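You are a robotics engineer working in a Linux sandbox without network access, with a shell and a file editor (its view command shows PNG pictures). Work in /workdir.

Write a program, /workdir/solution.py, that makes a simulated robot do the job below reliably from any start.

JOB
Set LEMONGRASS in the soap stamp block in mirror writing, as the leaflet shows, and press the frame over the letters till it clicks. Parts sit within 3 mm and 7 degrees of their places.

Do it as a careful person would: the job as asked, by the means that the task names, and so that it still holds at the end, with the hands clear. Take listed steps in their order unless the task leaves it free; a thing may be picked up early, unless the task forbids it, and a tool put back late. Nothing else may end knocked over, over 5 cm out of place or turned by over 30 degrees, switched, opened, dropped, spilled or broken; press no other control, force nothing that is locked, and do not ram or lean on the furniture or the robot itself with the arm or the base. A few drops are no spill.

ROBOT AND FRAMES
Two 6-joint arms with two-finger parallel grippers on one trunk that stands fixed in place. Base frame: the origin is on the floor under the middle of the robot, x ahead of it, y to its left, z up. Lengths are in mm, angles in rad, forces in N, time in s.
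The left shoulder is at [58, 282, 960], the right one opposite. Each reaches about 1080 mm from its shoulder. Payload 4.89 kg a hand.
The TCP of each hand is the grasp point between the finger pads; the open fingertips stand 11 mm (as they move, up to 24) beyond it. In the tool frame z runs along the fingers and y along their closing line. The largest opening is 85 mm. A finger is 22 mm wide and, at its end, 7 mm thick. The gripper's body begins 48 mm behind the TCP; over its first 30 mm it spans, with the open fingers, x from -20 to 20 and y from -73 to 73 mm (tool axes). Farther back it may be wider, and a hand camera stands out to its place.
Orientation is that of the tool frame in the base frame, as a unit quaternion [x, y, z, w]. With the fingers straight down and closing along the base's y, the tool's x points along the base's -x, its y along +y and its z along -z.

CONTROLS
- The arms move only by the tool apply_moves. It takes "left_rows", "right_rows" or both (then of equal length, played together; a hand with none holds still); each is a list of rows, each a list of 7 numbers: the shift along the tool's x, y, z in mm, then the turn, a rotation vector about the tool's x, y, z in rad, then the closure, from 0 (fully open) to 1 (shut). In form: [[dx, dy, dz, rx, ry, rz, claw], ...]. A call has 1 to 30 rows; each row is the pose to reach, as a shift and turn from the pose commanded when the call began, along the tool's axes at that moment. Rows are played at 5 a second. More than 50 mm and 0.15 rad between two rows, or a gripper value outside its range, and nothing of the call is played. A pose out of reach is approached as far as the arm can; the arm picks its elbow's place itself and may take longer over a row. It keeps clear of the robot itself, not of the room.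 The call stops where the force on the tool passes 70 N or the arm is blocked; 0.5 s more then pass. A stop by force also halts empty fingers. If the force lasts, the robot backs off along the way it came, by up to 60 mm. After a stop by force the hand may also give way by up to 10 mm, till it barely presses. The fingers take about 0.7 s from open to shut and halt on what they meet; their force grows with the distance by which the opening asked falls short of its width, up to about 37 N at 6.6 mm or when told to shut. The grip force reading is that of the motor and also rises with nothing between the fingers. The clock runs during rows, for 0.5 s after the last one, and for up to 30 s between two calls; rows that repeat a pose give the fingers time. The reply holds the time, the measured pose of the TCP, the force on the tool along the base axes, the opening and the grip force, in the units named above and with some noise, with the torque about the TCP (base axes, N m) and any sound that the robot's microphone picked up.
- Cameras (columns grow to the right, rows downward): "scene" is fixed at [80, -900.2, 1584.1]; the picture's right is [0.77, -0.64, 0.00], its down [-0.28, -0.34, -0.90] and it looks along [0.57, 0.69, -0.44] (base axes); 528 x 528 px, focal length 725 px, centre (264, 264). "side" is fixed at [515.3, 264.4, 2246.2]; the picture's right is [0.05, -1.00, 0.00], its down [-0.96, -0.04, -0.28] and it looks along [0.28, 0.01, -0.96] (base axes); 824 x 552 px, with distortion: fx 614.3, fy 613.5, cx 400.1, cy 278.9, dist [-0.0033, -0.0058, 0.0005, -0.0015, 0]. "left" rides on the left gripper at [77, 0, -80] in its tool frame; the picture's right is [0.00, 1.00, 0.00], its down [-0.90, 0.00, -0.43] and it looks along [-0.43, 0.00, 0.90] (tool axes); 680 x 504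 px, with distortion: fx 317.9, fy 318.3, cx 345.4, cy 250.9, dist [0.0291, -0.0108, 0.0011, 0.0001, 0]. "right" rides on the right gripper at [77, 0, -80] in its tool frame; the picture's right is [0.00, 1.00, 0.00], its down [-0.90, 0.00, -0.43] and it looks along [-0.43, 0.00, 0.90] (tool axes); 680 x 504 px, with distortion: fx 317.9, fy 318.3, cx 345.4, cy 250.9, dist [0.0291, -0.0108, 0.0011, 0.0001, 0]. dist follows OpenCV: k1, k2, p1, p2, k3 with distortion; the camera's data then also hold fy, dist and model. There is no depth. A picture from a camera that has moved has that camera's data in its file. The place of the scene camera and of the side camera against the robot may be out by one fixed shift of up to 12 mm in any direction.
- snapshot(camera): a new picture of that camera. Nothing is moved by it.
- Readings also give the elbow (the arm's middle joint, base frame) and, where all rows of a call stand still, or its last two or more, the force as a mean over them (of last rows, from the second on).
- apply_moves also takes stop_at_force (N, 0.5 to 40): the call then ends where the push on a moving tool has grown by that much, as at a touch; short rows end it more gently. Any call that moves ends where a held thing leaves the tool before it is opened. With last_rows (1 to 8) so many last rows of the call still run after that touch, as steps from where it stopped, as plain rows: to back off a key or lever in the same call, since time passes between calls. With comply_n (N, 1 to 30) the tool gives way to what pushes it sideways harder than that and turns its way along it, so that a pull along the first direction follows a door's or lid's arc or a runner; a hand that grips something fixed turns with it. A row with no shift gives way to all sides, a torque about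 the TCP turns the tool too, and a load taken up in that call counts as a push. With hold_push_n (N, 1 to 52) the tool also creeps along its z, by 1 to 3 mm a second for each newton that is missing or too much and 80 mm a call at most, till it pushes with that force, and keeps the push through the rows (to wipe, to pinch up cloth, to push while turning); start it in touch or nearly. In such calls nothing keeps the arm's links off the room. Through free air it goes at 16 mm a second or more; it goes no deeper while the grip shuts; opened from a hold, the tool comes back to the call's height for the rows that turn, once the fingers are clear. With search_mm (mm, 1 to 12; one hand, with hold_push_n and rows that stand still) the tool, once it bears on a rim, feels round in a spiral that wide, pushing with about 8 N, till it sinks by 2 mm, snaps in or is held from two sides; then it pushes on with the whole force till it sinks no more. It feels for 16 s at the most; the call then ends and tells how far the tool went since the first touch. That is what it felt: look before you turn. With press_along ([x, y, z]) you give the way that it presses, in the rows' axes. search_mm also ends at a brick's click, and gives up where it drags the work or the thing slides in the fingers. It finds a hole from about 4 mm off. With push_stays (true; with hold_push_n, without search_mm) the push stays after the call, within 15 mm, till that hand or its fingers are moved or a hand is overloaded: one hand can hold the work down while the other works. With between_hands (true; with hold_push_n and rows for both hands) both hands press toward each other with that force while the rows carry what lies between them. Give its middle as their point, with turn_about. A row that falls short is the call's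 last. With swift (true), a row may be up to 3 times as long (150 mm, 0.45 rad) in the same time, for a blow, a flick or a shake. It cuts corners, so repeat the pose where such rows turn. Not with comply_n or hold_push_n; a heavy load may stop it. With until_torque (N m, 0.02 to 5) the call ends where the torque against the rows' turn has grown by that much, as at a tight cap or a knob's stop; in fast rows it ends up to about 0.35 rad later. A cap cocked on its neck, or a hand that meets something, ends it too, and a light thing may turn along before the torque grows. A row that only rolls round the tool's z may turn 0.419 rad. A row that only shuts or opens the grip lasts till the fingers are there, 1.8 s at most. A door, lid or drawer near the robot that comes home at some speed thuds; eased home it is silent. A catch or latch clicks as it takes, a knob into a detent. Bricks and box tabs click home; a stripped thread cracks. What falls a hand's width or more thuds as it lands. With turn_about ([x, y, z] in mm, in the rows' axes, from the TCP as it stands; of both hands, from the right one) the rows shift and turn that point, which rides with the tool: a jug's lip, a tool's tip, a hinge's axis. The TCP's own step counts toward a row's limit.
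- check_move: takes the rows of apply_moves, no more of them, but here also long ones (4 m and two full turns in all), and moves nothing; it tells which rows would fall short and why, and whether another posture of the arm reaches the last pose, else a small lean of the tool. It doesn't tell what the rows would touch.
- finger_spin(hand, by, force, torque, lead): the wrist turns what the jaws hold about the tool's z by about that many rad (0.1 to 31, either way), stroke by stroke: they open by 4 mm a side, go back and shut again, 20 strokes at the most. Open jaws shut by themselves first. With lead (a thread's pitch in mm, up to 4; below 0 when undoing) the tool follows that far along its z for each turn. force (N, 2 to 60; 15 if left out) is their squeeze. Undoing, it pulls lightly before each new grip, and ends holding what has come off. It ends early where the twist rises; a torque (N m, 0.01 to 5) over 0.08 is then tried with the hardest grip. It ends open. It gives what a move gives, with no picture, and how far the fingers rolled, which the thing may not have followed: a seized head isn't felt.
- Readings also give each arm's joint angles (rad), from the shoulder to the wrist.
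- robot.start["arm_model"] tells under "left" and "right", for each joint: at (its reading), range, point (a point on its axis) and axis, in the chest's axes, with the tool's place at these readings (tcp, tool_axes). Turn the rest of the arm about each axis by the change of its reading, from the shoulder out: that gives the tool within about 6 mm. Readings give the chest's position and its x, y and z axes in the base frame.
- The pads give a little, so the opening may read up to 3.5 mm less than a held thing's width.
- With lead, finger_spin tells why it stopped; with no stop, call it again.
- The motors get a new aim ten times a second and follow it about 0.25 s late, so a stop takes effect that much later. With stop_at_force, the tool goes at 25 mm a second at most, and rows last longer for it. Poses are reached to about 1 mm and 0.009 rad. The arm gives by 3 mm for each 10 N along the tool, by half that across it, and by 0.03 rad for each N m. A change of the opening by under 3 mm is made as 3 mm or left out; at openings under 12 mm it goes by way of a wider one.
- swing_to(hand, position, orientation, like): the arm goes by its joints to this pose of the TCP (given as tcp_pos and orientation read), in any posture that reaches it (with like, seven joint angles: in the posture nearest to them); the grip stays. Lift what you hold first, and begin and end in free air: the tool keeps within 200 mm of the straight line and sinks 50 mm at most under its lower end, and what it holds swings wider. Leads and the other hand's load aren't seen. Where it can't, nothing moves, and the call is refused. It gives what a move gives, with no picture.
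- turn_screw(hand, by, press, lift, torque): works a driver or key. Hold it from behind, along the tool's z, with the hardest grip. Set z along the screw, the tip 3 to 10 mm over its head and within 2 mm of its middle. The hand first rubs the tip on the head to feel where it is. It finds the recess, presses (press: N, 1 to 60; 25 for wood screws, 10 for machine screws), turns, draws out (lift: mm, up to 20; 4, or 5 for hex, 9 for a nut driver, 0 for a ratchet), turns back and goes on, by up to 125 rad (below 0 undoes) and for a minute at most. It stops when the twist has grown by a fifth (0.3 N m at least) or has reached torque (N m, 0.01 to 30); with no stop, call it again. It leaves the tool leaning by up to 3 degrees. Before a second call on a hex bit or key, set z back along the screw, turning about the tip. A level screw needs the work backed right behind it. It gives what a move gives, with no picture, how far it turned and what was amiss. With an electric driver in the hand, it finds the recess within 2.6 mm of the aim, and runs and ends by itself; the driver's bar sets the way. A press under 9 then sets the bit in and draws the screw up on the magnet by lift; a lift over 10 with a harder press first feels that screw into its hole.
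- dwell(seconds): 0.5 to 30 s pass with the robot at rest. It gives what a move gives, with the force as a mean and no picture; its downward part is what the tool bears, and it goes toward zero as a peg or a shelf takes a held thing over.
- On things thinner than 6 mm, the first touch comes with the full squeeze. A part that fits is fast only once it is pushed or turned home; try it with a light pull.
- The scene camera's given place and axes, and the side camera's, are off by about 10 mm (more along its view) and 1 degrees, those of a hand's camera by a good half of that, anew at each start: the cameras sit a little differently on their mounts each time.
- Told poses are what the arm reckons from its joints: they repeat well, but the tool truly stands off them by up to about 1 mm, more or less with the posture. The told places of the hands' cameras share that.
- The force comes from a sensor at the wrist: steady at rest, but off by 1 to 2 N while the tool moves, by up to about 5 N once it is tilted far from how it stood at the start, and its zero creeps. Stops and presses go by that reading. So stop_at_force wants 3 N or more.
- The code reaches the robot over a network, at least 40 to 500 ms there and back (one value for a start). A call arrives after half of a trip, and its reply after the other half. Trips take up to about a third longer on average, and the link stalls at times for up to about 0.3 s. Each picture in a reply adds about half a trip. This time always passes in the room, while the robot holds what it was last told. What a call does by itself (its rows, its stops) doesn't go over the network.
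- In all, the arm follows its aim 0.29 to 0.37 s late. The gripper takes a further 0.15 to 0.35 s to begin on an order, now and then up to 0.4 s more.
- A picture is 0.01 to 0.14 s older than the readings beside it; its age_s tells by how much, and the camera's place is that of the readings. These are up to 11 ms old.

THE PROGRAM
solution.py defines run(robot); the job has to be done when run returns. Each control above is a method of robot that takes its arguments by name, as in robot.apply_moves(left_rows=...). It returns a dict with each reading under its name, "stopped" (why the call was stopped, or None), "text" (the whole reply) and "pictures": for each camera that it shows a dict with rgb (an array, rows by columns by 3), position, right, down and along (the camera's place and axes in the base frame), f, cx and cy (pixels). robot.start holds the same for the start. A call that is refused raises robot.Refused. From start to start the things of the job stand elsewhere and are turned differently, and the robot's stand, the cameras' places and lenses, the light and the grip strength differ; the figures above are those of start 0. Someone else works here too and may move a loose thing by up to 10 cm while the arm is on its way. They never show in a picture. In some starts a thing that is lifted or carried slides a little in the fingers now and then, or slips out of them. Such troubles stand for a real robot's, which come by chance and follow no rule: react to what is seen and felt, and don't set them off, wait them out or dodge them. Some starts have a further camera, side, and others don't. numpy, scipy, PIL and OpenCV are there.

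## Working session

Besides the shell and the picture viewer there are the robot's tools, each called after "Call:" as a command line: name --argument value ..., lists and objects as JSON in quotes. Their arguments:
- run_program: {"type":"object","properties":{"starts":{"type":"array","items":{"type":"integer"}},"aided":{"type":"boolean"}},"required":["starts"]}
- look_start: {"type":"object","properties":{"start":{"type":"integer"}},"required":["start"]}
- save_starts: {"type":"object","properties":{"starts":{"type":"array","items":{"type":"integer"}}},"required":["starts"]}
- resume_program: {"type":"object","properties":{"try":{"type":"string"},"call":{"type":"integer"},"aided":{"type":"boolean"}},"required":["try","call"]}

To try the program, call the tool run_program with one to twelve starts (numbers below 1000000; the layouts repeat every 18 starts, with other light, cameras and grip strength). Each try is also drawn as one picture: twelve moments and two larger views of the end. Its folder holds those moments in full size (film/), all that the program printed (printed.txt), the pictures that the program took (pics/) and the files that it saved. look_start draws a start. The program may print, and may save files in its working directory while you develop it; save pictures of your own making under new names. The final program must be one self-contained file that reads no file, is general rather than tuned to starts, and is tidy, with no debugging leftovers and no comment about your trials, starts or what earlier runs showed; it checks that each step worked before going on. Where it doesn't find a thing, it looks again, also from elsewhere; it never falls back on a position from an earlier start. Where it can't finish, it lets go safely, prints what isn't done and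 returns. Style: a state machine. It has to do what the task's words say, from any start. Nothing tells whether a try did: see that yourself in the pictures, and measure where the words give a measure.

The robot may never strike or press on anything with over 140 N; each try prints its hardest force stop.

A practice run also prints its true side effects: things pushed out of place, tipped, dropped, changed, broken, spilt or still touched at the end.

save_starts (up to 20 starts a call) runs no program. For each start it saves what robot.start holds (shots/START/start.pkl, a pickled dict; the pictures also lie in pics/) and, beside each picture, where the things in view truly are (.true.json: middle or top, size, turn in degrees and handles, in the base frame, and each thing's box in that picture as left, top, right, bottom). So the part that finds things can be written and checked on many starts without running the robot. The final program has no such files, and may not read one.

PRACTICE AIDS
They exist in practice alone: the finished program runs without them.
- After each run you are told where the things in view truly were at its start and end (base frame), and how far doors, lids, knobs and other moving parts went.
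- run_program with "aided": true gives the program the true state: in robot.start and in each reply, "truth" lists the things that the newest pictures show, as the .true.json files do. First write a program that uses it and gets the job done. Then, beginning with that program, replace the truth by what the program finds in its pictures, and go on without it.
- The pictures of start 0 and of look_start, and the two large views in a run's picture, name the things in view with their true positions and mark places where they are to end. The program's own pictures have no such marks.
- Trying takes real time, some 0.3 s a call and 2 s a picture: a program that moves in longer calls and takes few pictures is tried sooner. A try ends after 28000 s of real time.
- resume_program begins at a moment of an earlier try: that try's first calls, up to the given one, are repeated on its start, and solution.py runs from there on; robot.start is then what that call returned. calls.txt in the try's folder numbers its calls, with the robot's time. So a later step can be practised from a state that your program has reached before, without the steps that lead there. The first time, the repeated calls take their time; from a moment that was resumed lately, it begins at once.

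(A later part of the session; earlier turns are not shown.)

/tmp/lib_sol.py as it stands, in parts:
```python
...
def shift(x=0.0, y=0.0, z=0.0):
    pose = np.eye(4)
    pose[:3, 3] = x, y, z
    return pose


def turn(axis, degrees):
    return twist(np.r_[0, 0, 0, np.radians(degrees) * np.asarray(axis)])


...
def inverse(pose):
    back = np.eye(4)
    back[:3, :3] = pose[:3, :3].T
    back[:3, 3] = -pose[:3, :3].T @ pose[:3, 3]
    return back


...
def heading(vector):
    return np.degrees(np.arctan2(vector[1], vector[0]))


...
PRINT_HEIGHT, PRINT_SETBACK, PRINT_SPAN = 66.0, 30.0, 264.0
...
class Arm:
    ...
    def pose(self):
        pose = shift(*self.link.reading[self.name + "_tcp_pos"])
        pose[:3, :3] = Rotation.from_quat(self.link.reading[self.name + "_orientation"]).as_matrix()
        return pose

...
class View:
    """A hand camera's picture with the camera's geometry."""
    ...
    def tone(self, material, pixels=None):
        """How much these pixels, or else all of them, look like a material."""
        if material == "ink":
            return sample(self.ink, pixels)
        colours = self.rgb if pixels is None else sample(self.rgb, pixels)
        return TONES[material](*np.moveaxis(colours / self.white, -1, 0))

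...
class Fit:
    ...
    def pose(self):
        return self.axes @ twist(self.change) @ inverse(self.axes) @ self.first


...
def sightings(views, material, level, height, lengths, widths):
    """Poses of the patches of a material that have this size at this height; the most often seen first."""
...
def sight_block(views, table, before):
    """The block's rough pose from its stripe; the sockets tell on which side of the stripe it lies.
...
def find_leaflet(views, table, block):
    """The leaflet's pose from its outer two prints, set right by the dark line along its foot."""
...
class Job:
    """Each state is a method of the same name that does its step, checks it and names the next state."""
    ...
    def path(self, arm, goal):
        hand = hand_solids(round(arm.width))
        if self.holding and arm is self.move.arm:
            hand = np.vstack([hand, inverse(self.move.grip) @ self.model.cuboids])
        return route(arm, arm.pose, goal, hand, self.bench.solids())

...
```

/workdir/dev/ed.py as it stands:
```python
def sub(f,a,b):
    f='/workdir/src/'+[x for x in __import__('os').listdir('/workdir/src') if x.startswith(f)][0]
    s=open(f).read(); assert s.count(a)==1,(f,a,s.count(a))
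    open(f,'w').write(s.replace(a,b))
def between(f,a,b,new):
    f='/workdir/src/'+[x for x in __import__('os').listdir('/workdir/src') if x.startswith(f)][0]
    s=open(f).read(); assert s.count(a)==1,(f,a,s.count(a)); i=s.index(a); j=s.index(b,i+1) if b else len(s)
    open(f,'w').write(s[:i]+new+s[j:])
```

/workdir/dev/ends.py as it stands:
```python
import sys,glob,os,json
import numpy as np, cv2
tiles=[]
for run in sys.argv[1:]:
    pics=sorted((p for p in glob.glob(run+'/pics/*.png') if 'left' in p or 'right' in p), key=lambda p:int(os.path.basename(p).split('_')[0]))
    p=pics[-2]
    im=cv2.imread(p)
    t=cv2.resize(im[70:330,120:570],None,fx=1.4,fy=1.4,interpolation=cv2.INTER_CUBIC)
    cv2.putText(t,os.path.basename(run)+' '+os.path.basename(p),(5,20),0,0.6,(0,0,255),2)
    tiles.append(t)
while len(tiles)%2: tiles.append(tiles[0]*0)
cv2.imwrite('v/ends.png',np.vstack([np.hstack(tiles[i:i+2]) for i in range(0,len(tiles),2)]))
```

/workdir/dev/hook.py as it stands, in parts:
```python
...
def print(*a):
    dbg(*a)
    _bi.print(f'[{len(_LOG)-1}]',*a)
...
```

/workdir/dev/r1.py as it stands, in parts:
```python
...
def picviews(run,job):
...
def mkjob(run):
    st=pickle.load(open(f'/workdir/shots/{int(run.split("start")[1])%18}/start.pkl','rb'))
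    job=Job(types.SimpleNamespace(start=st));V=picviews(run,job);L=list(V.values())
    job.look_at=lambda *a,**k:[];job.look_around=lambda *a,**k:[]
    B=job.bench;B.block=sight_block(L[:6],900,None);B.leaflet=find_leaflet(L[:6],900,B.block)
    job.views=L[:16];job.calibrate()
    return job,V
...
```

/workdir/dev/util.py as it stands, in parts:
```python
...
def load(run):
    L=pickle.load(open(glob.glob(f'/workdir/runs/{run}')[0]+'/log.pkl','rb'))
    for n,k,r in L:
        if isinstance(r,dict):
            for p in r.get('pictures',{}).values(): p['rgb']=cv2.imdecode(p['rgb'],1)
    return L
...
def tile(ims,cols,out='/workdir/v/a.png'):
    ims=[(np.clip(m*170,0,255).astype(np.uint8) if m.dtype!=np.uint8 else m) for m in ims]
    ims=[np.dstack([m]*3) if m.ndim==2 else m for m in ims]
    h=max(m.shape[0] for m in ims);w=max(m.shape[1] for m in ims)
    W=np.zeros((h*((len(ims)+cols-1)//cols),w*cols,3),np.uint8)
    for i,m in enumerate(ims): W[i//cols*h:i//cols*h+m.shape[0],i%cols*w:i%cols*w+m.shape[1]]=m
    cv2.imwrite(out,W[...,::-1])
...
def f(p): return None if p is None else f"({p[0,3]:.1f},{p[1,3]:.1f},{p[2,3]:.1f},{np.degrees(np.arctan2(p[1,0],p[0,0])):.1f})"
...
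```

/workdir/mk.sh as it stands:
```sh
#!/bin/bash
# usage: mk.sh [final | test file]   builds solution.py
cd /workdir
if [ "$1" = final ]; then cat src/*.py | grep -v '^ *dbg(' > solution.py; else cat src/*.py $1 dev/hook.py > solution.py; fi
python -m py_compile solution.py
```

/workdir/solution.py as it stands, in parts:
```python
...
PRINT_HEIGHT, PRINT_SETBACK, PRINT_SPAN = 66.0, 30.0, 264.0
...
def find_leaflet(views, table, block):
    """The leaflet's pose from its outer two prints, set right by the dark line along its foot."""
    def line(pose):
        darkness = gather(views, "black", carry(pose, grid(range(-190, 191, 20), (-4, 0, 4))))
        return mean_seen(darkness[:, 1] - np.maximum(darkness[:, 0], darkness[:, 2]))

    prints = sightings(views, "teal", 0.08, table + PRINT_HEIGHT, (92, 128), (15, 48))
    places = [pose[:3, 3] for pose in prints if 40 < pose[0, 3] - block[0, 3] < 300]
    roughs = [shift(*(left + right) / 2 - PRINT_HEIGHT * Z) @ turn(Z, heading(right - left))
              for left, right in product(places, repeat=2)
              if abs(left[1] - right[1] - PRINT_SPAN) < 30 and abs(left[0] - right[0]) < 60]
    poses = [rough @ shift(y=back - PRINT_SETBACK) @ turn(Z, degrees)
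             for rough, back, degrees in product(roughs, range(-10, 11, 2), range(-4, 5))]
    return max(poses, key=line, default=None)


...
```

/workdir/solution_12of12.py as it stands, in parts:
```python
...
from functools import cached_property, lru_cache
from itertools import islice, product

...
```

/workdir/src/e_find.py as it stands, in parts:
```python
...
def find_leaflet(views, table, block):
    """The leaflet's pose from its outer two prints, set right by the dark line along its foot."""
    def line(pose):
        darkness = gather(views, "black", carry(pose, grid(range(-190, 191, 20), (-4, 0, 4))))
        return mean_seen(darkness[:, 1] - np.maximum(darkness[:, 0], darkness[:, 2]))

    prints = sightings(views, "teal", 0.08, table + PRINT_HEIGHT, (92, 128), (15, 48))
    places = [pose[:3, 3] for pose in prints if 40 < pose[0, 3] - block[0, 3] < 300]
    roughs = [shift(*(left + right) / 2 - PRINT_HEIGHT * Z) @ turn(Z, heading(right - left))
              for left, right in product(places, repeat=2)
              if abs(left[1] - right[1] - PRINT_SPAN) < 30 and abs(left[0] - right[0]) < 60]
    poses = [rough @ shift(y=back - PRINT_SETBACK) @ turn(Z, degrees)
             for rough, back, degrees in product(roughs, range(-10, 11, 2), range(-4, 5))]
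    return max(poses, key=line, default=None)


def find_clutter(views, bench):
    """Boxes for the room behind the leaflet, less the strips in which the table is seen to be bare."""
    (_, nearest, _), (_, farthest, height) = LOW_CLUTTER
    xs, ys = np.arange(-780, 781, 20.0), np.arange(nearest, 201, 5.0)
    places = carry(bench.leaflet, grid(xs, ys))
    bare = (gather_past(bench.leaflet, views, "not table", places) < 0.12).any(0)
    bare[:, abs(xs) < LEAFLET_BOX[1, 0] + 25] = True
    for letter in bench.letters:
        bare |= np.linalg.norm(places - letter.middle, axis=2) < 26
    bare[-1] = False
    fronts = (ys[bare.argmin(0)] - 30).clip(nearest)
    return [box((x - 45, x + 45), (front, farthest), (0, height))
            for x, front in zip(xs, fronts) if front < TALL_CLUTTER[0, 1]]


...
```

Call:
run_program --starts '[5024,5033,5026,5029,5032,5038]'

```text
start 5024: the program ran to its end; ended at 860 s after 410 calls; force stops 0; side effects: none; picture: runs/027_start5024/film.png
truly, at the start (base frame, mm): soap stamp block middle [732.0, -40.0, 910.0], turned -91.0 degrees; letter l middle [642.0, -350.0, 911.0], turned -46.0 degrees; letter e middle [758.0, 165.0, 924.0], turned 90.0 degrees; letter m middle [702.0, 120.0, 924.0], turned -90.0 degrees; letter o middle [733.0, 84.0, 914.0], turned 90.0 degrees; letter n middle [759.0, -351.0, 907.0], turned -117.0 degrees; letter g middle [758.0, -200.0, 924.0], turned 90.0 degrees; letter r middle [702.0, 210.0, 924.0], turned -90.0 degrees; letter a middle [631.0, -188.0, 907.0], turned -108.0 degrees; letter s middle [750.0, 291.0, 907.0], turned 20.0 degrees; letter s middle [758.0, -245.0, 924.0], turned -90.0 degrees; stamp frame middle [613.0, -5.0, 910.0], turned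 -84.0 degrees; narrow white tray middle [613.0, -5.0, 903.0], turned -84.0 degrees; letter t middle [758.0, 210.0, 924.0], turned -90.0 degrees; brown letter holder middle [730.0, 165.0, 909.0], turned -90.0 degrees; letter p middle [702.0, -290.0, 924.0], turned -90.0 degrees
truly, at the end (base frame, mm): soap stamp block middle [732.0, -40.0, 910.0], turned -91.0 degrees; letter l middle [730.0, -112.0, 926.0], turned -91.0 degrees; letter e middle [730.0, -96.0, 926.0], turned -92.0 degrees; letter m middle [731.0, -80.0, 926.0], turned -91.0 degrees; letter o middle [731.0, -64.0, 926.0], turned 88.0 degrees; letter n middle [731.0, -48.0, 926.0], turned 89.0 degrees; letter g middle [732.0, -32.0, 926.0], turned -91.0 degrees; letter r middle [732.0, -16.0, 926.0], turned -91.0 degrees; letter a middle [733.0, 0.0, 926.0], turned -91.0 degrees; letter s middle [734.0, 32.0, 926.0], turned 89.0 degrees; letter s middle [733.0, 16.0, 926.0], turned -91.0 degrees; stamp frame middle [732.0, -40.0, 927.0], turned -91.0 degrees; letter p middle [702.0, -290.0, 924.0], turned -90.0 degrees
Done: LEMONGRASS is set and the frame has clicked home.

start 5033: the program ran to its end; ended at 1077 s after 464 calls; force stops 0; side effects: none; picture: runs/027_start5033/film.png
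truly, at the start (base frame, mm): soap stamp block middle [850.0, 10.0, 910.0], turned -90.0 degrees; letter l middle [802.0, -195.0, 924.0], turned -90.0 degrees; letter e middle [797.0, 136.0, 914.0], turned -90.0 degrees; letter m middle [765.0, 137.0, 914.0], turned 74.0 degrees; letter o middle [728.0, 221.0, 907.0], turned 121.0 degrees; letter n middle [805.0, -91.0, 907.0], turned 37.0 degrees; letter g middle [858.0, -150.0, 924.0], turned 90.0 degrees; letter r middle [802.0, 260.0, 924.0], turned -90.0 degrees; letter a middle [814.0, -315.0, 907.0], turned -129.0 degrees; letter s middle [802.0, 215.0, 924.0], turned -90.0 degrees; letter s middle [855.0, -109.0, 911.0], turned 36.0 degrees; stamp frame middle [718.0, -12.0, 910.0], turned -91.0 degrees; narrow white tray middle [718.0, -12.0, 903.0], turned -91.0 degrees
truly, at the end (base frame, mm): soap stamp block middle [850.0, 10.0, 910.0], turned -90.0 degrees; letter l middle [850.0, -62.0, 926.0], turned -89.0 degrees; letter e middle [850.0, -46.0, 926.0], turned -89.0 degrees; letter m middle [850.0, -30.0, 926.0], turned -90.0 degrees; letter o middle [850.0, -14.0, 926.0], turned -90.0 degrees; letter n middle [850.0, 2.0, 926.0], turned 90.0 degrees; letter g middle [850.0, 18.0, 926.0], turned -90.0 degrees; letter r middle [850.0, 34.0, 926.0], turned -90.0 degrees; letter a middle [850.0, 50.0, 926.0], turned -90.0 degrees; letter s middle [850.0, 66.0, 926.0], turned -90.0 degrees; letter s middle [850.0, 82.0, 926.0], turned -90.0 degrees; stamp frame middle [850.0, 10.0, 927.0], turned -90.0 degrees
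Done: LEMONGRASS is set and the frame has clicked home.

start 5026: the program ran to its end; ended at 847 s after 429 calls; force stops 0; side effects: none; picture: runs/027_start5026/film.png
truly, at the start (base frame, mm): soap stamp block middle [786.0, 49.0, 910.0], turned -84.0 degrees; letter l middle [752.0, -145.0, 924.0], turned -90.0 degrees; letter e middle [698.0, 267.0, 911.0], turned -87.0 degrees; letter m middle [753.0, 228.0, 924.0], turned -94.0 degrees; letter o middle [809.0, 224.0, 924.0], turned -94.0 degrees; letter n middle [840.0, -267.0, 907.0], turned 90.0 degrees; letter g middle [808.0, -100.0, 924.0], turned 90.0 degrees; letter r middle [882.0, 321.0, 907.0], turned 179.0 degrees; letter a middle [752.0, -100.0, 924.0], turned -90.0 degrees; letter s middle [756.0, 273.0, 924.0], turned -94.0 degrees; letter s middle [673.0, -178.0, 907.0], turned -49.0 degrees; stamp frame middle [681.0, 75.0, 910.0], turned -87.0 degrees; narrow white tray middle [681.0, 75.0, 903.0], turned -87.0 degrees; brown letter holder middle [784.0, 271.0, 909.0], turned -94.0 degrees; letter t middle [815.0, 314.0, 924.0], turned -94.0 degrees
truly, at the end (base frame, mm): soap stamp block middle [786.0, 49.0, 910.0], turned -84.0 degrees; letter l middle [794.0, -23.0, 926.0], turned -83.0 degrees; letter e middle [792.0, -6.0, 926.0], turned -83.0 degrees; letter m middle [790.0, 10.0, 926.0], turned -84.0 degrees; letter o middle [788.0, 25.0, 926.0], turned -84.0 degrees; letter n middle [787.0, 41.0, 926.0], turned 96.0 degrees; letter g middle [785.0, 57.0, 926.0], turned -84.0 degrees; letter r middle [783.0, 73.0, 926.0], turned -83.0 degrees; letter a middle [781.0, 89.0, 926.0], turned -83.0 degrees; letter s middle [779.0, 105.0, 926.0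], turned -84.0 degrees; letter s middle [778.0, 120.0, 926.0], turned 96.0 degrees; stamp frame middle [786.0, 49.0, 927.0], turned -83.0 degrees
SURVEY: the leaflet was not found
Done: LEMONGRASS is set and the frame has clicked home.

start 5029: the program ran to its end; ended at 1057 s after 492 calls; force stops 0; side effects: none; picture: runs/027_start5029/film.png
truly, at the start (base frame, mm): soap stamp block middle [788.0, 2.0, 910.0], turned -86.0 degrees; letter l middle [719.0, -274.0, 914.0], turned 42.0 degrees; letter e middle [808.0, 215.0, 924.0], turned 90.0 degrees; letter m middle [739.0, 111.0, 907.0], turned 89.0 degrees; letter o middle [808.0, 170.0, 924.0], turned -90.0 degrees; letter n middle [871.0, -242.0, 907.0], turned 4.0 degrees; letter g middle [808.0, -150.0, 924.0], turned 90.0 degrees; letter r middle [752.0, 260.0, 924.0], turned -90.0 degrees; letter a middle [752.0, -150.0, 924.0], turned -90.0 degrees; letter s middle [684.0, 190.0, 907.0], turned 79.0 degrees; letter s middle [808.0, -195.0, 924.0], turned -90.0 degrees; stamp frame middle [684.0, 4.0, 910.0], turned -93.0 degrees; letter p middle [752.0, -240.0, 924.0], turned -90.0 degrees; beige letter holder middle [780.0, -195.0, 909.0], turned -90.0 degrees; narrow white tray middle [684.0, 4.0, 903.0], turned -93.0 degrees; brown letter holder middle [780.0, 215.0, 909.0], turned -90.0 degrees
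truly, at the end (base frame, mm): soap stamp block middle [788.0, 2.0, 910.0], turned -86.0 degrees; letter l middle [793.0, -70.0, 926.0], turned -86.0 degrees; letter e middle [792.0, -54.0, 926.0], turned -85.0 degrees; letter m middle [790.0, -38.0, 926.0], turned -86.0 degrees; letter o middle [789.0, -22.0, 926.0], turned -86.0 degrees; letter n middle [789.0, -6.0, 926.0], turned 94.0 degrees; letter g middle [787.0, 10.0, 926.0], turned -86.0 degrees; letter r middle [786.0, 26.0, 926.0], turned -86.0 degrees; letter a middle [785.0, 42.0, 926.0], turned -87.0 degrees; letter s middle [783.0, 74.0, 926.0], turned -87.0 degrees; letter s middle [784.0, 58.0, 926.0], turned -87.0 degrees; stamp frame middle [788.0, 2.0, 927.0], turned -86.0 degrees
SEAT_LETTER: the left arm did not get where it was sent: stopped in row 5 (left hand): the held thing left the tool; the commanded pose is now the measured one
Done: LEMONGRASS is set and the frame has clicked home.

start 5032: the program ran to its end; ended at 643 s after 316 calls; force stops 0; side effects: none; picture: runs/027_start5032/film.png
truly, at the start (base frame, mm): soap stamp block middle [837.0, -51.0, 910.0], turned -84.0 degrees; letter l middle [766.0, -242.0, 924.0], turned -89.0 degrees; letter e middle [852.0, 169.0, 924.0], turned 92.0 degrees; letter m middle [798.0, 122.0, 924.0], turned -88.0 degrees; letter o middle [854.0, 124.0, 924.0], turned -88.0 degrees; letter n middle [824.0, -285.0, 924.0], turned -89.0 degrees; letter g middle [821.0, -195.0, 924.0], turned 91.0 degrees; letter r middle [769.0, 86.0, 914.0], turned 72.0 degrees; letter a middle [765.0, -197.0, 924.0], turned -89.0 degrees; letter s middle [796.0, 167.0, 924.0], turned -88.0 degrees; letter s middle [822.0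, -240.0, 924.0], turned -89.0 degrees; stamp frame middle [735.0, -40.0, 910.0], turned -90.0 degrees; letter p middle [768.0, -287.0, 924.0], turned -89.0 degrees; beige letter holder middle [794.0, -241.0, 909.0], turned -89.0 degrees; narrow white tray middle [735.0, -40.0, 903.0], turned -90.0 degrees
truly, at the end (base frame, mm): soap stamp block middle [837.0, -51.0, 910.0], turned -84.0 degrees; letter l middle [844.0, -123.0, 926.0], turned -83.0 degrees; letter e middle [843.0, -107.0, 926.0], turned -84.0 degrees; letter m middle [842.0, -91.0, 926.0], turned -84.0 degrees; letter o middle [840.0, -75.0, 926.0], turned -84.0 degrees; letter n middle [838.0, -59.0, 926.0], turned -84.0 degrees; letter g middle [836.0, -43.0, 926.0], turned -84.0 degrees; letter r middle [834.0, -27.0, 926.0], turned -84.0 degrees; letter a middle [832.0, -11.0, 926.0], turned -84.0 degrees; letter s middle [830.0, 4.0, 926.0], turned -83.0 degrees; letter s middle [828.0, 20.0, 926.0], turned -83.0 degrees; stamp frame middle [837.0, -51.0, 927.0], turned -83.0 degrees
Done: LEMONGRASS is set and the frame has clicked home.

start 5038: the program ran to its end; ended at 771 s after 366 calls; force stops 0; side effects: none; picture: runs/027_start5038/film.png
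truly, at the start (base frame, mm): soap stamp block middle [788.0, -38.0, 910.0], turned -89.0 degrees; letter l middle [738.0, -236.0, 924.0], turned -93.0 degrees; letter e middle [775.0, 158.0, 924.0], turned 91.0 degrees; letter m middle [720.0, 112.0, 924.0], turned -89.0 degrees; letter o middle [776.0, 113.0, 924.0], turned -89.0 degrees; letter n middle [860.0, -292.0, 911.0], turned 79.0 degrees; letter g middle [797.0, -194.0, 924.0], turned 87.0 degrees; letter r middle [718.0, 202.0, 924.0], turned -89.0 degrees; letter a middle [824.0, -320.0, 914.0], turned -96.0 degrees; letter s middle [719.0, 157.0, 924.0], turned -89.0 degrees; letter s middle [739.0, -354.0, 907.0], turned 29.0 degrees; stamp frame middle [705.0, -44.0, 910.0], turned -89.0 degrees; brown letter holder middle [747.0, 157.0, 909.0], turned -89.0 degrees; letter t middle [773.0, 203.0, 924.0], turned -89.0 degrees; narrow white tray middle [705.0, -44.0, 903.0], turned -89.0 degrees; letter p middle [736.0, -281.0, 924.0], turned -93.0 degrees
truly, at the end (base frame, mm): soap stamp block middle [788.0, -38.0, 910.0], turned -89.0 degrees; letter l middle [790.0, -110.0, 926.0], turned -89.0 degrees; letter e middle [789.0, -94.0, 926.0], turned -89.0 degrees; letter m middle [789.0, -78.0, 926.0], turned -89.0 degrees; letter o middle [789.0, -62.0, 926.0], turned -89.0 degrees; letter n middle [788.0, -46.0, 926.0], turned -89.0 degrees; letter g middle [788.0, -30.0, 926.0], turned -90.0 degrees; letter r middle [788.0, -14.0, 926.0], turned -89.0 degrees; letter a middle [787.0, 2.0, 926.0], turned -89.0 degrees; letter s middle [787.0, 18.0, 926.0], turned -89.0 degrees; letter s middle [787.0, 34.0, 926.0], turned 91.0 degrees; stamp frame middle [788.0, -38.0, 927.0], turned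 -89.0 degrees
Done: LEMONGRASS is set and the frame has clicked home.
```

```bash
cd /workdir && for s in 5006 5015; do echo "== $s"; cat runs/026_start$s/printed.txt; echo; ls runs/026_start$s/pics | grep png | sort -n | tail -3 | tr '\n' ' '; echo; done; python dev/ends.py runs/026_start5006 runs/026_start5015 && cp v/ends.png v/refused.png; python dev/ends.py runs/026_start50{09,12,18,21} runs/027_*; python - <<'E'
import cv2
im=cv2.imread('/workdir/v/ends.png');cv2.imwrite('/workdir/v/ends.png',cv2.resize(im,None,fx=.7,fy=.7,interpolation=cv2.INTER_AREA))
E
```

```text
== 5006
SET_DOWN: the right arm did not get where it was sent: stopped in row 5 (right hand): the held thing left the tool; the commanded pose is now the measured one
PICK_LETTER: the letter is no longer where it was
Done: LEMONGRASS is set and the frame has clicked home.

613_right.png 615_right.png 617_right.png 
== 5015
SURVEY: the leaflet was not found
SURVEY: the leaflet was not found
PICK_LETTER: the letter is no longer where it was
Done: LEMONGRASS is set and the frame has clicked home.

615_left.png 624_left.png 626_left.png 
```

View /workdir/v/refused.png

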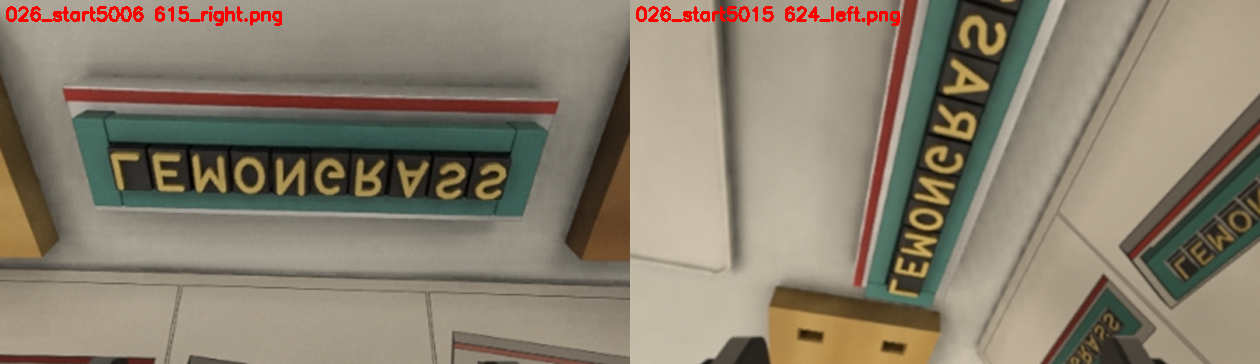

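View /workdir/v/ends.png

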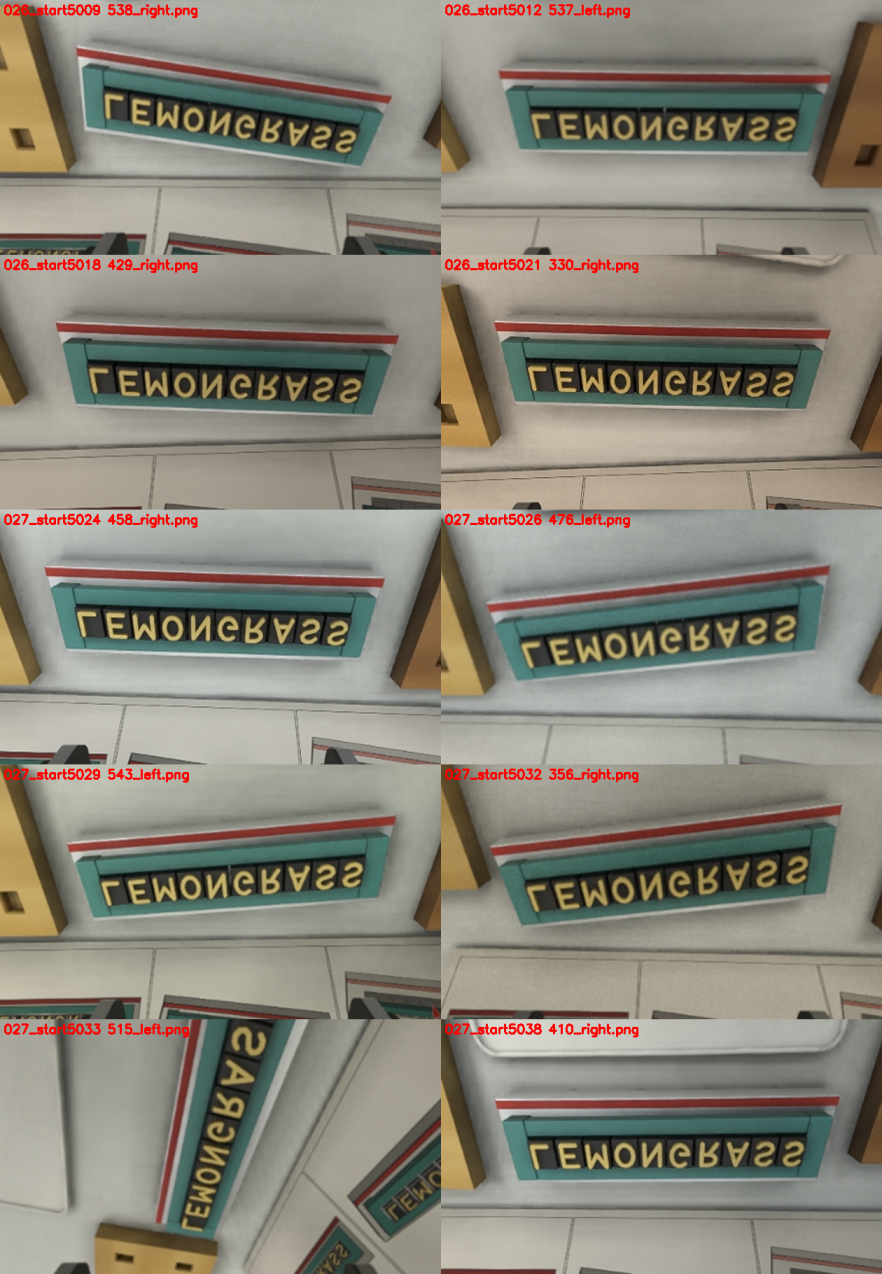

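```bash
cd /workdir/dev && cat > r10.py <<'E'
from r1 import *
ims=[]
for run in ('026_start5015','027_start5026'):
    st=pickle.load(open(f'/workdir/shots/{int(run[-4:])%18}/start.pkl','rb'))
    job=Job(types.SimpleNamespace(start=st));L=list(picviews(run,job).values())[:6]
    print(run,f(sight_block(L,900,None)))
    print(' wide  ',[f(p) for p in sightings(L,"teal",0.08,966,(60,160),(8,70))])
    print(' narrow',[f(p) for p in sightings(L,"teal",0.08,966,(92,128),(15,48))])
    for v in (L[2],L[5]):
        m=cv2.GaussianBlur(v.tone('teal'),(0,0),.8);im=v.rgb.copy();im[m>0.08]=(255,0,255)
        ims.append(cv2.resize(im[150:330,170:520],None,fx=1.8,fy=1.8))
        print('  white',v.white,'peak',np.sort(m[205:290,180:480].ravel())[-600].round(2))
tile(ims,2)
E
python r10.py
```

```text
026_start5015 (842.8,8.9,920.0,-89.9)
 wide   ['(678.2,-22.0,966.0,-90.9)', '(945.8,53.9,966.0,-102.7)', '(927.0,-64.2,966.0,-90.1)', '(683.3,-61.1,966.0,-91.8)', '(927.6,185.6,966.0,-101.7)', '(931.9,213.4,966.0,-127.9)']
 narrow ['(945.8,53.9,966.0,-102.7)', '(927.6,185.6,966.0,-101.7)']
  white [194. 182. 161.] peak 0.1
  white [161. 148. 132.] peak 0.07
027_start5026 (793.6,49.1,920.0,-83.7)
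 wide   ['(891.9,-102.6,966.0,-91.7)', '(914.7,172.4,966.0,-103.7)', '(925.8,33.2,966.0,-104.0)', '(644.6,52.6,966.0,-86.5)']
 narrow ['(884.1,-99.5,966.0,-91.7)', '(925.8,33.2,966.0,-104.0)', '(916.6,172.4,966.0,-103.4)']
  white [171. 174. 169.] peak 0.18
  white [153. 161. 159.] peak 0.18
```

View /workdir/v/a.png

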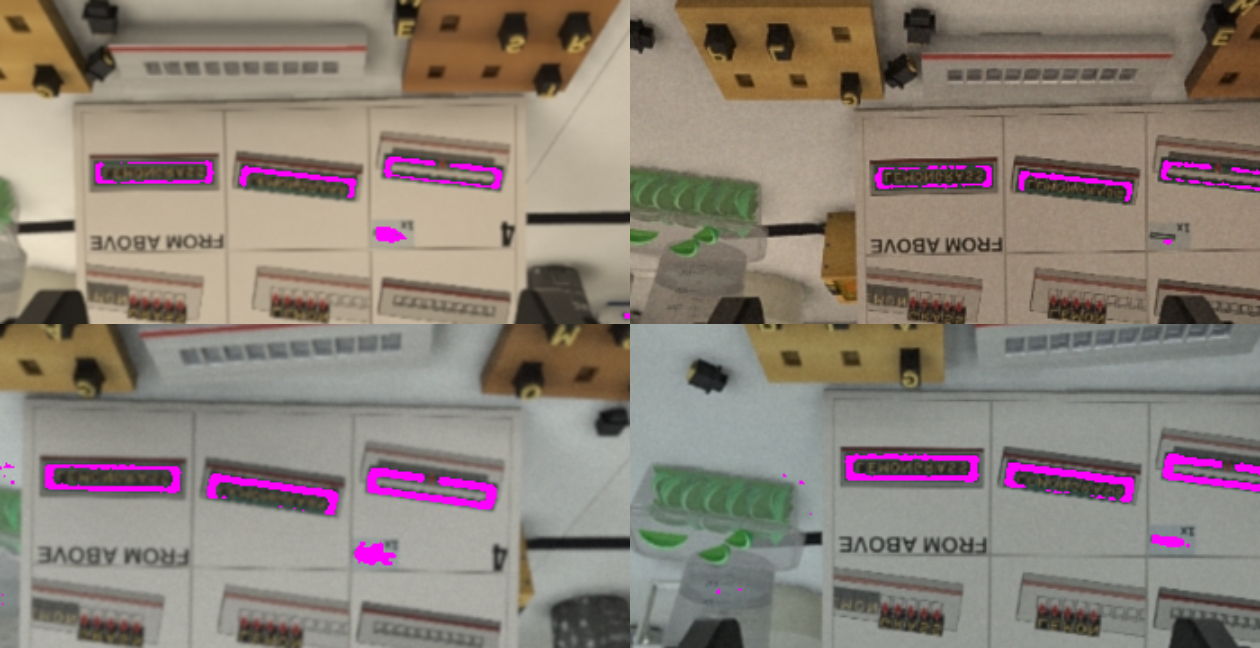

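```bash
cd /workdir/dev && cat > r11.py <<'E'
from r1 import *
import lib_sol
real=lib_sol.sightings
variants={'now':(0.08,(92,128),(15,48)),'A':(0.08,(80,140),(12,55)),'B':(0.05,(80,140),(12,55)),'C':(0.05,(88,136),(14,52)),'D':(0.035,(88,136),(14,52))}
runs=sorted({os.path.basename(r).split('start')[1]:os.path.basename(r) for r in sorted(glob.glob('/workdir/runs/0*'))
      if 12<=int(os.path.basename(r)[:3])!=25}.values())[int(sys.argv[1])::2]
c,s=np.cos(np.radians(25.5)),np.sin(np.radians(25.5))
cam=shift(77,0,-80);cam[:3,:3]=np.array([[0,1,0],[-c,0,-s],[-s,0,c]]).T
res={}
for run in runs:
    n=int(run.split('start')[1])
    job=Job(types.SimpleNamespace(start=pickle.load(open(f'/workdir/shots/{n%18}/start.pkl','rb'))));L=[]
    for p in [p for p in sorted(glob.glob(f'/workdir/runs/{run}/pics/*.png')) if ('left' in p or 'right' in p) and '/000_' not in p][:6]:
        pic=json.load(open(p[:-3]+'json'));pic['rgb']=cv2.imread(p)[...,::-1]
        v=View(job.arms['right' in p],pic);v.tool=v.told@inverse(cam);v.width=85.0;L.append(v)
    blk=sight_block(L,900,None) if len(L)==6 else None
    if blk is None: print('no block',run);continue
    for k,(lv,ln,wd) in variants.items():
        lib_sol.sightings=lambda V,m,l,h,a,b:real(V,m,lv,h,ln,wd)
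        lf=find_leaflet(L,900,blk);lib_sol.sightings=real
        res[run,k]=None if lf is None else np.r_[lf[:2,3],heading(lf[:3,0])]
pickle.dump(res,open(f'/tmp/lf{sys.argv[1]}.pkl','wb'))
E
(OMP_NUM_THREADS=1 python r11.py 0 & OMP_NUM_THREADS=1 python r11.py 1; wait); cat > r12.py <<'E'
import pickle,numpy as np,collections
R={**pickle.load(open('/tmp/lf0.pkl','rb')),**pickle.load(open('/tmp/lf1.pkl','rb'))}
lay=lambda r:int(r.split('start')[1])%18
med={l:np.median([v for (r,k),v in R.items() if v is not None and lay(r)==l],0) for l in {lay(r) for r,k in R}}
for k in dict.fromkeys(k for r,k in R):
    miss=[r[4:] for (r,kk),v in R.items() if kk==k and v is None]
    err={r[4:]:abs(v-med[lay(r)]) for (r,kk),v in R.items() if kk==k and v is not None};E=np.array(list(err.values()))
    print(k,len(err),'missed',miss,'mean',E.mean(0).round(1),'max',E.max(0).round(1),[r for r,e in err.items() if e[:2].max()>20])
E
python r12.py
```

```text
now 70 missed ['start4007', 'start5015'] mean [4.8 2.8 0.5] max [21.8 15.5  2.2] ['start3018']
A 72 missed [] mean [4.7 2.8 0.4] max [30.1 15.5  2.4] ['start3018', 'start5033', 'start5038']
B 72 missed [] mean [4.9 7.9 0.4] max [ 30.3 260.2   1.4] ['start3018', 'start5033', 'start3022', 'start5015', 'start5038']
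C 72 missed [] mean [4.8 7.9 0.4] max [ 30.3 260.2   1.4] ['start3018', 'start5033', 'start3022', 'start5015']
D 72 missed [] mean [ 6.4 11.3  0.8] max [ 49.3 247.9  10.6] ['start4', 'start3018', 'start5033', 'start11', 'start3021', 'start5032']
```

```bash
cd /workdir && cp solution.py solution_10of10.py && cd dev && python - <<'E'
from ed import *
sub('e','''    """The leaflet's pose from its outer two prints, set right by the dark line along its foot."""''',
'''    """The leaflet's pose from its three prints, set right by the dark line along its foot."""''')
sub('e','(92, 128), (15, 48))','(80, 140), (12, 55))')
sub('e','''              if abs(left[1] - right[1] - PRINT_SPAN) < 30 and abs(left[0] - right[0]) < 60]
''','''              if abs(left[1] - right[1] - PRINT_SPAN) < 30 and abs(left[0] - right[0]) < 60
              and any(np.linalg.norm(middle - (left + right) / 2) < 50 for middle in places)]
''')
E
sed -i "s/^variants=.*/variants={'A':(0.08,(80,140),(12,55)),'B':(0.05,(80,140),(12,55)),'E':(0.065,(80,140),(12,55))}/" r11.py
(OMP_NUM_THREADS=1 python r11.py 0 & OMP_NUM_THREADS=1 python r11.py 1; wait); python r12.py
cat > r13.py <<'E'
from r1 import *
for r in sorted(glob.glob('/workdir/runs/02[2367]_*'))[int(sys.argv[1])::2]:
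    run=os.path.basename(r)
    if run[-4:] in('5015','5026'): continue
    job,V=mkjob(run);B=job.bench
    print(int(run[-4:])%18,run[-4:],*[f(find_leaflet([v for i,v in V.items() if i<=n and v.tool[2,3]>1000],B.table,B.block)) for n in (66,100)],flush=True)
E
(OMP_NUM_THREADS=1 python r13.py 0 & OMP_NUM_THREADS=1 python r13.py 1; wait) | sort -n
```

```text
A 72 missed [] mean [4.7 2.8 0.4] max [30.1 15.4  2.4] ['start3018', 'start5033', 'start5038']
B 72 missed [] mean [4.9 4.3 0.4] max [ 30.3 119.9   1.6] ['start3018', 'start5033', 'start5015', 'start5038']
E 72 missed [] mean [4.7 4.5 0.4] max [ 30.1 127.9   2.3] ['start3018', 'start5033', 'start1052', 'start5038']
0 3006 (867.6,36.2,899.3,-88.4) (867.5,35.3,899.3,-88.5)
1 3007 (856.1,7.3,899.9,-89.4) (855.9,6.7,899.9,-89.3)
2 5006 (807.5,-42.0,900.3,-91.9) (806.4,-31.7,900.3,-91.7)
2 5024 (806.0,-41.2,899.6,-92.0) (806.0,-41.1,899.6,-92.1)
3 3009 (909.5,-53.5,899.8,-87.4) (909.8,-53.1,899.8,-87.5)
4 3010 (866.7,31.0,900.0,-91.6) (867.0,32.2,900.0,-91.7)
5 5009 (900.1,-87.5,899.9,-89.6) (900.0,-76.8,899.9,-89.8)
6 3012 (862.3,-38.4,898.8,-88.5) (862.1,-39.9,898.8,-88.5)
7 3013 (851.8,11.9,900.5,-89.5) (851.0,27.8,900.5,-90.0)
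7 5029 (850.1,12.0,900.3,-89.4) (850.2,11.3,900.3,-90.3)
8 5012 (765.9,-8.0,898.8,-90.7) (766.1,-114.4,898.8,-90.6)
9 3015 (806.8,-50.4,899.5,-92.3) (807.7,-50.3,899.5,-91.6)
10 3016 (908.8,1.2,899.1,-91.4) (908.8,1.2,899.1,-91.4)
10 5032 (908.8,2.1,899.0,-91.5) (909.1,3.4,899.0,-91.6)
11 5033 (916.7,54.9,899.1,-88.1) (916.9,54.8,899.1,-89.0)
12 3018 (909.5,-66.5,899.5,-90.3) (908.7,-52.7,899.5,-89.7)
13 3019 (758.2,10.7,900.0,-90.6) (758.2,10.6,900.0,-90.6)
14 5018 (765.3,-38.5,900.0,-88.2) (765.3,-38.8,900.0,-88.2)
15 3021 (865.8,-5.2,900.0,-90.2) (866.1,-4.8,900.0,-90.2)
16 3022 (851.0,-36.4,899.6,-90.4) (851.1,-37.2,899.6,-90.3)
16 5038 (850.4,-37.3,899.0,-90.4) (850.6,-38.4,899.0,-90.3)
17 5021 (861.8,-49.1,899.4,-87.4) (861.8,-49.1,899.4,-87.4)
```

```bash
cd /workdir/dev && python - <<'E'
from ed import *
between('e','''    places = [pose[:3, 3] for pose in prints''','def find_clutter','''    places = np.array([pose[:3, 3] for pose in prints if 40 < pose[0, 3] - block[0, 3] < 300])
    for ranks in sorted(permutations(range(len(places)), 3), key=sum):
        left, middle, right = places[list(ranks)]
        if (abs(left[1] - right[1] - PRINT_SPAN) < 30 and abs(left[0] - right[0]) < 60
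                and np.linalg.norm(middle - (left + right) / 2) < 50):
            rough = shift(*(left + right) / 2 - PRINT_HEIGHT * Z) @ turn(Z, heading(right - left))
            return max((rough @ shift(y=back - PRINT_SETBACK) @ turn(Z, degrees)
                        for back, degrees in product(range(-10, 11, 2), range(-4, 5))), key=line)
    return None


''')
sub('e','from its three prints, set right','from the three prints that are seen most often, set right')
sub('a','import islice, product','import islice, permutations, product')
E
(OMP_NUM_THREADS=1 python r11.py 0 & OMP_NUM_THREADS=1 python r11.py 1; wait); python r12.py
sed -i 's/for n in (66,100)/for n in (66,100,999)/' r13.py
(OMP_NUM_THREADS=1 python r13.py 0 & OMP_NUM_THREADS=1 python r13.py 1; wait) | sort -n | sed -E 's/,(89|90)[0-9]\.[0-9],/,/g'
```

```text
A 72 missed [] mean [4.7 2.8 0.4] max [30.1 15.4  2.4] ['start3018', 'start5033', 'start5038']
B 72 missed [] mean [4.9 2.7 0.4] max [30.3 15.7  1.6] ['start3018', 'start5033', 'start5038']
E 72 missed [] mean [4.6 2.7 0.4] max [30.1 15.5  2.3] ['start3018', 'start5033', 'start5038']
0 3006 (867.6,36.2,-88.4) (867.5,35.3,-88.5) (867.9,33.0,-89.2)
1 3007 (856.1,7.3,-89.4) (855.9,6.7,-89.3) (856.6,7.0,-89.9)
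2 5006 (807.5,-42.0,-91.9) (805.9,-41.5,-92.1) (805.8,-41.8,-92.1)
2 5024 (806.0,-41.2,-92.0) (806.0,-41.1,-92.1) (806.1,-41.3,-91.2)
3 3009 (909.5,-53.5,-87.4) (909.8,-53.1,-87.5) (907.4,-50.0,-87.2)
4 3010 (866.7,31.0,-91.6) (867.0,32.2,-91.7) (865.4,33.4,-91.6)
5 5009 (900.1,-87.5,-89.6) (900.4,-88.0,-90.5) (899.1,-88.0,-90.1)
6 3012 (862.3,-38.4,-88.5) (862.1,-39.9,-88.5) (860.7,-38.1,-88.5)
7 3013 (851.8,11.9,-89.5) (851.8,11.8,-89.5) (850.5,11.8,-90.2)
7 5029 (850.1,12.0,-89.4) (850.2,11.3,-90.3) (849.3,11.0,-90.2)
8 5012 (765.9,-8.0,-90.7) (765.9,-8.2,-90.7) (766.0,-7.8,-90.7)
9 3015 (806.8,-50.4,-92.3) (807.7,-50.3,-91.6) (807.3,-50.5,-92.4)
10 3016 (908.8,1.2,-91.4) (908.8,1.2,-91.4) (909.1,0.4,-91.4)
10 5032 (908.8,2.1,-91.5) (909.1,3.4,-91.6) (908.7,2.4,-91.5)
11 5033 (916.7,54.9,-88.1) (916.9,54.8,-89.0) (917.0,54.8,-88.9)
12 3018 (909.5,-66.5,-90.3) (909.6,-64.5,-89.3) (910.1,-64.1,-89.4)
13 3019 (758.2,10.7,-90.6) (758.2,10.6,-90.6) (758.1,10.2,-90.4)
14 5018 (765.3,-38.5,-88.2) (765.3,-38.8,-88.2) (763.9,-39.1,-88.0)
15 3021 (865.8,-5.2,-90.2) (866.1,-4.8,-90.2) (866.6,-5.5,-90.2)
16 3022 (851.0,-36.4,-90.4) (851.1,-37.2,-90.3) (849.5,-37.2,-90.2)
16 5038 (850.4,-37.3,-90.4) (850.6,-38.4,-90.3) (848.9,-37.6,-90.3)
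17 5021 (861.8,-49.1,-87.4) (861.8,-49.1,-87.4) (861.9,-48.8,-87.4)
```

```bash
cd /workdir/dev && python - <<'E'
from ed import *
sub('e','"teal", 0.08, table + PRINT_HEIGHT','"teal", 0.065, table + PRINT_HEIGHT')
E
cd .. && ./mk.sh final && awk 'length>120' solution.py; grep -c "dbg\|open(\|pickle\|truth\|TEST" solution.py; diff solution_10of10.py solution.py
```

```text
0
10c10
< from itertools import islice, product
---
> from itertools import islice, permutations, product
744c744
<     """The leaflet's pose from its outer two prints, set right by the dark line along its foot."""
---
>     """The leaflet's pose from the three prints that are seen most often, set right by the dark line along its foot."""
749,756c749,758
<     prints = sightings(views, "teal", 0.08, table + PRINT_HEIGHT, (92, 128), (15, 48))
<     places = [pose[:3, 3] for pose in prints if 40 < pose[0, 3] - block[0, 3] < 300]
<     roughs = [shift(*(left + right) / 2 - PRINT_HEIGHT * Z) @ turn(Z, heading(right - left))
<               for left, right in product(places, repeat=2)
<               if abs(left[1] - right[1] - PRINT_SPAN) < 30 and abs(left[0] - right[0]) < 60]
<     poses = [rough @ shift(y=back - PRINT_SETBACK) @ turn(Z, degrees)
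<              for rough, back, degrees in product(roughs, range(-10, 11, 2), range(-4, 5))]
<     return max(poses, key=line, default=None)
---
>     prints = sightings(views, "teal", 0.065, table + PRINT_HEIGHT, (80, 140), (12, 55))
>     places = np.array([pose[:3, 3] for pose in prints if 40 < pose[0, 3] - block[0, 3] < 300])
>     for ranks in sorted(permutations(range(len(places)), 3), key=sum):
>         left, middle, right = places[list(ranks)]
>         if (abs(left[1] - right[1] - PRINT_SPAN) < 30 and abs(left[0] - right[0]) < 60
>                 and np.linalg.norm(middle - (left + right) / 2) < 50):
>             rough = shift(*(left + right) / 2 - PRINT_HEIGHT * Z) @ turn(Z, heading(right - left))
>             return max((rough @ shift(y=back - PRINT_SETBACK) @ turn(Z, degrees)
>                         for back, degrees in product(range(-10, 11, 2), range(-4, 5))), key=line)
>     return None
```

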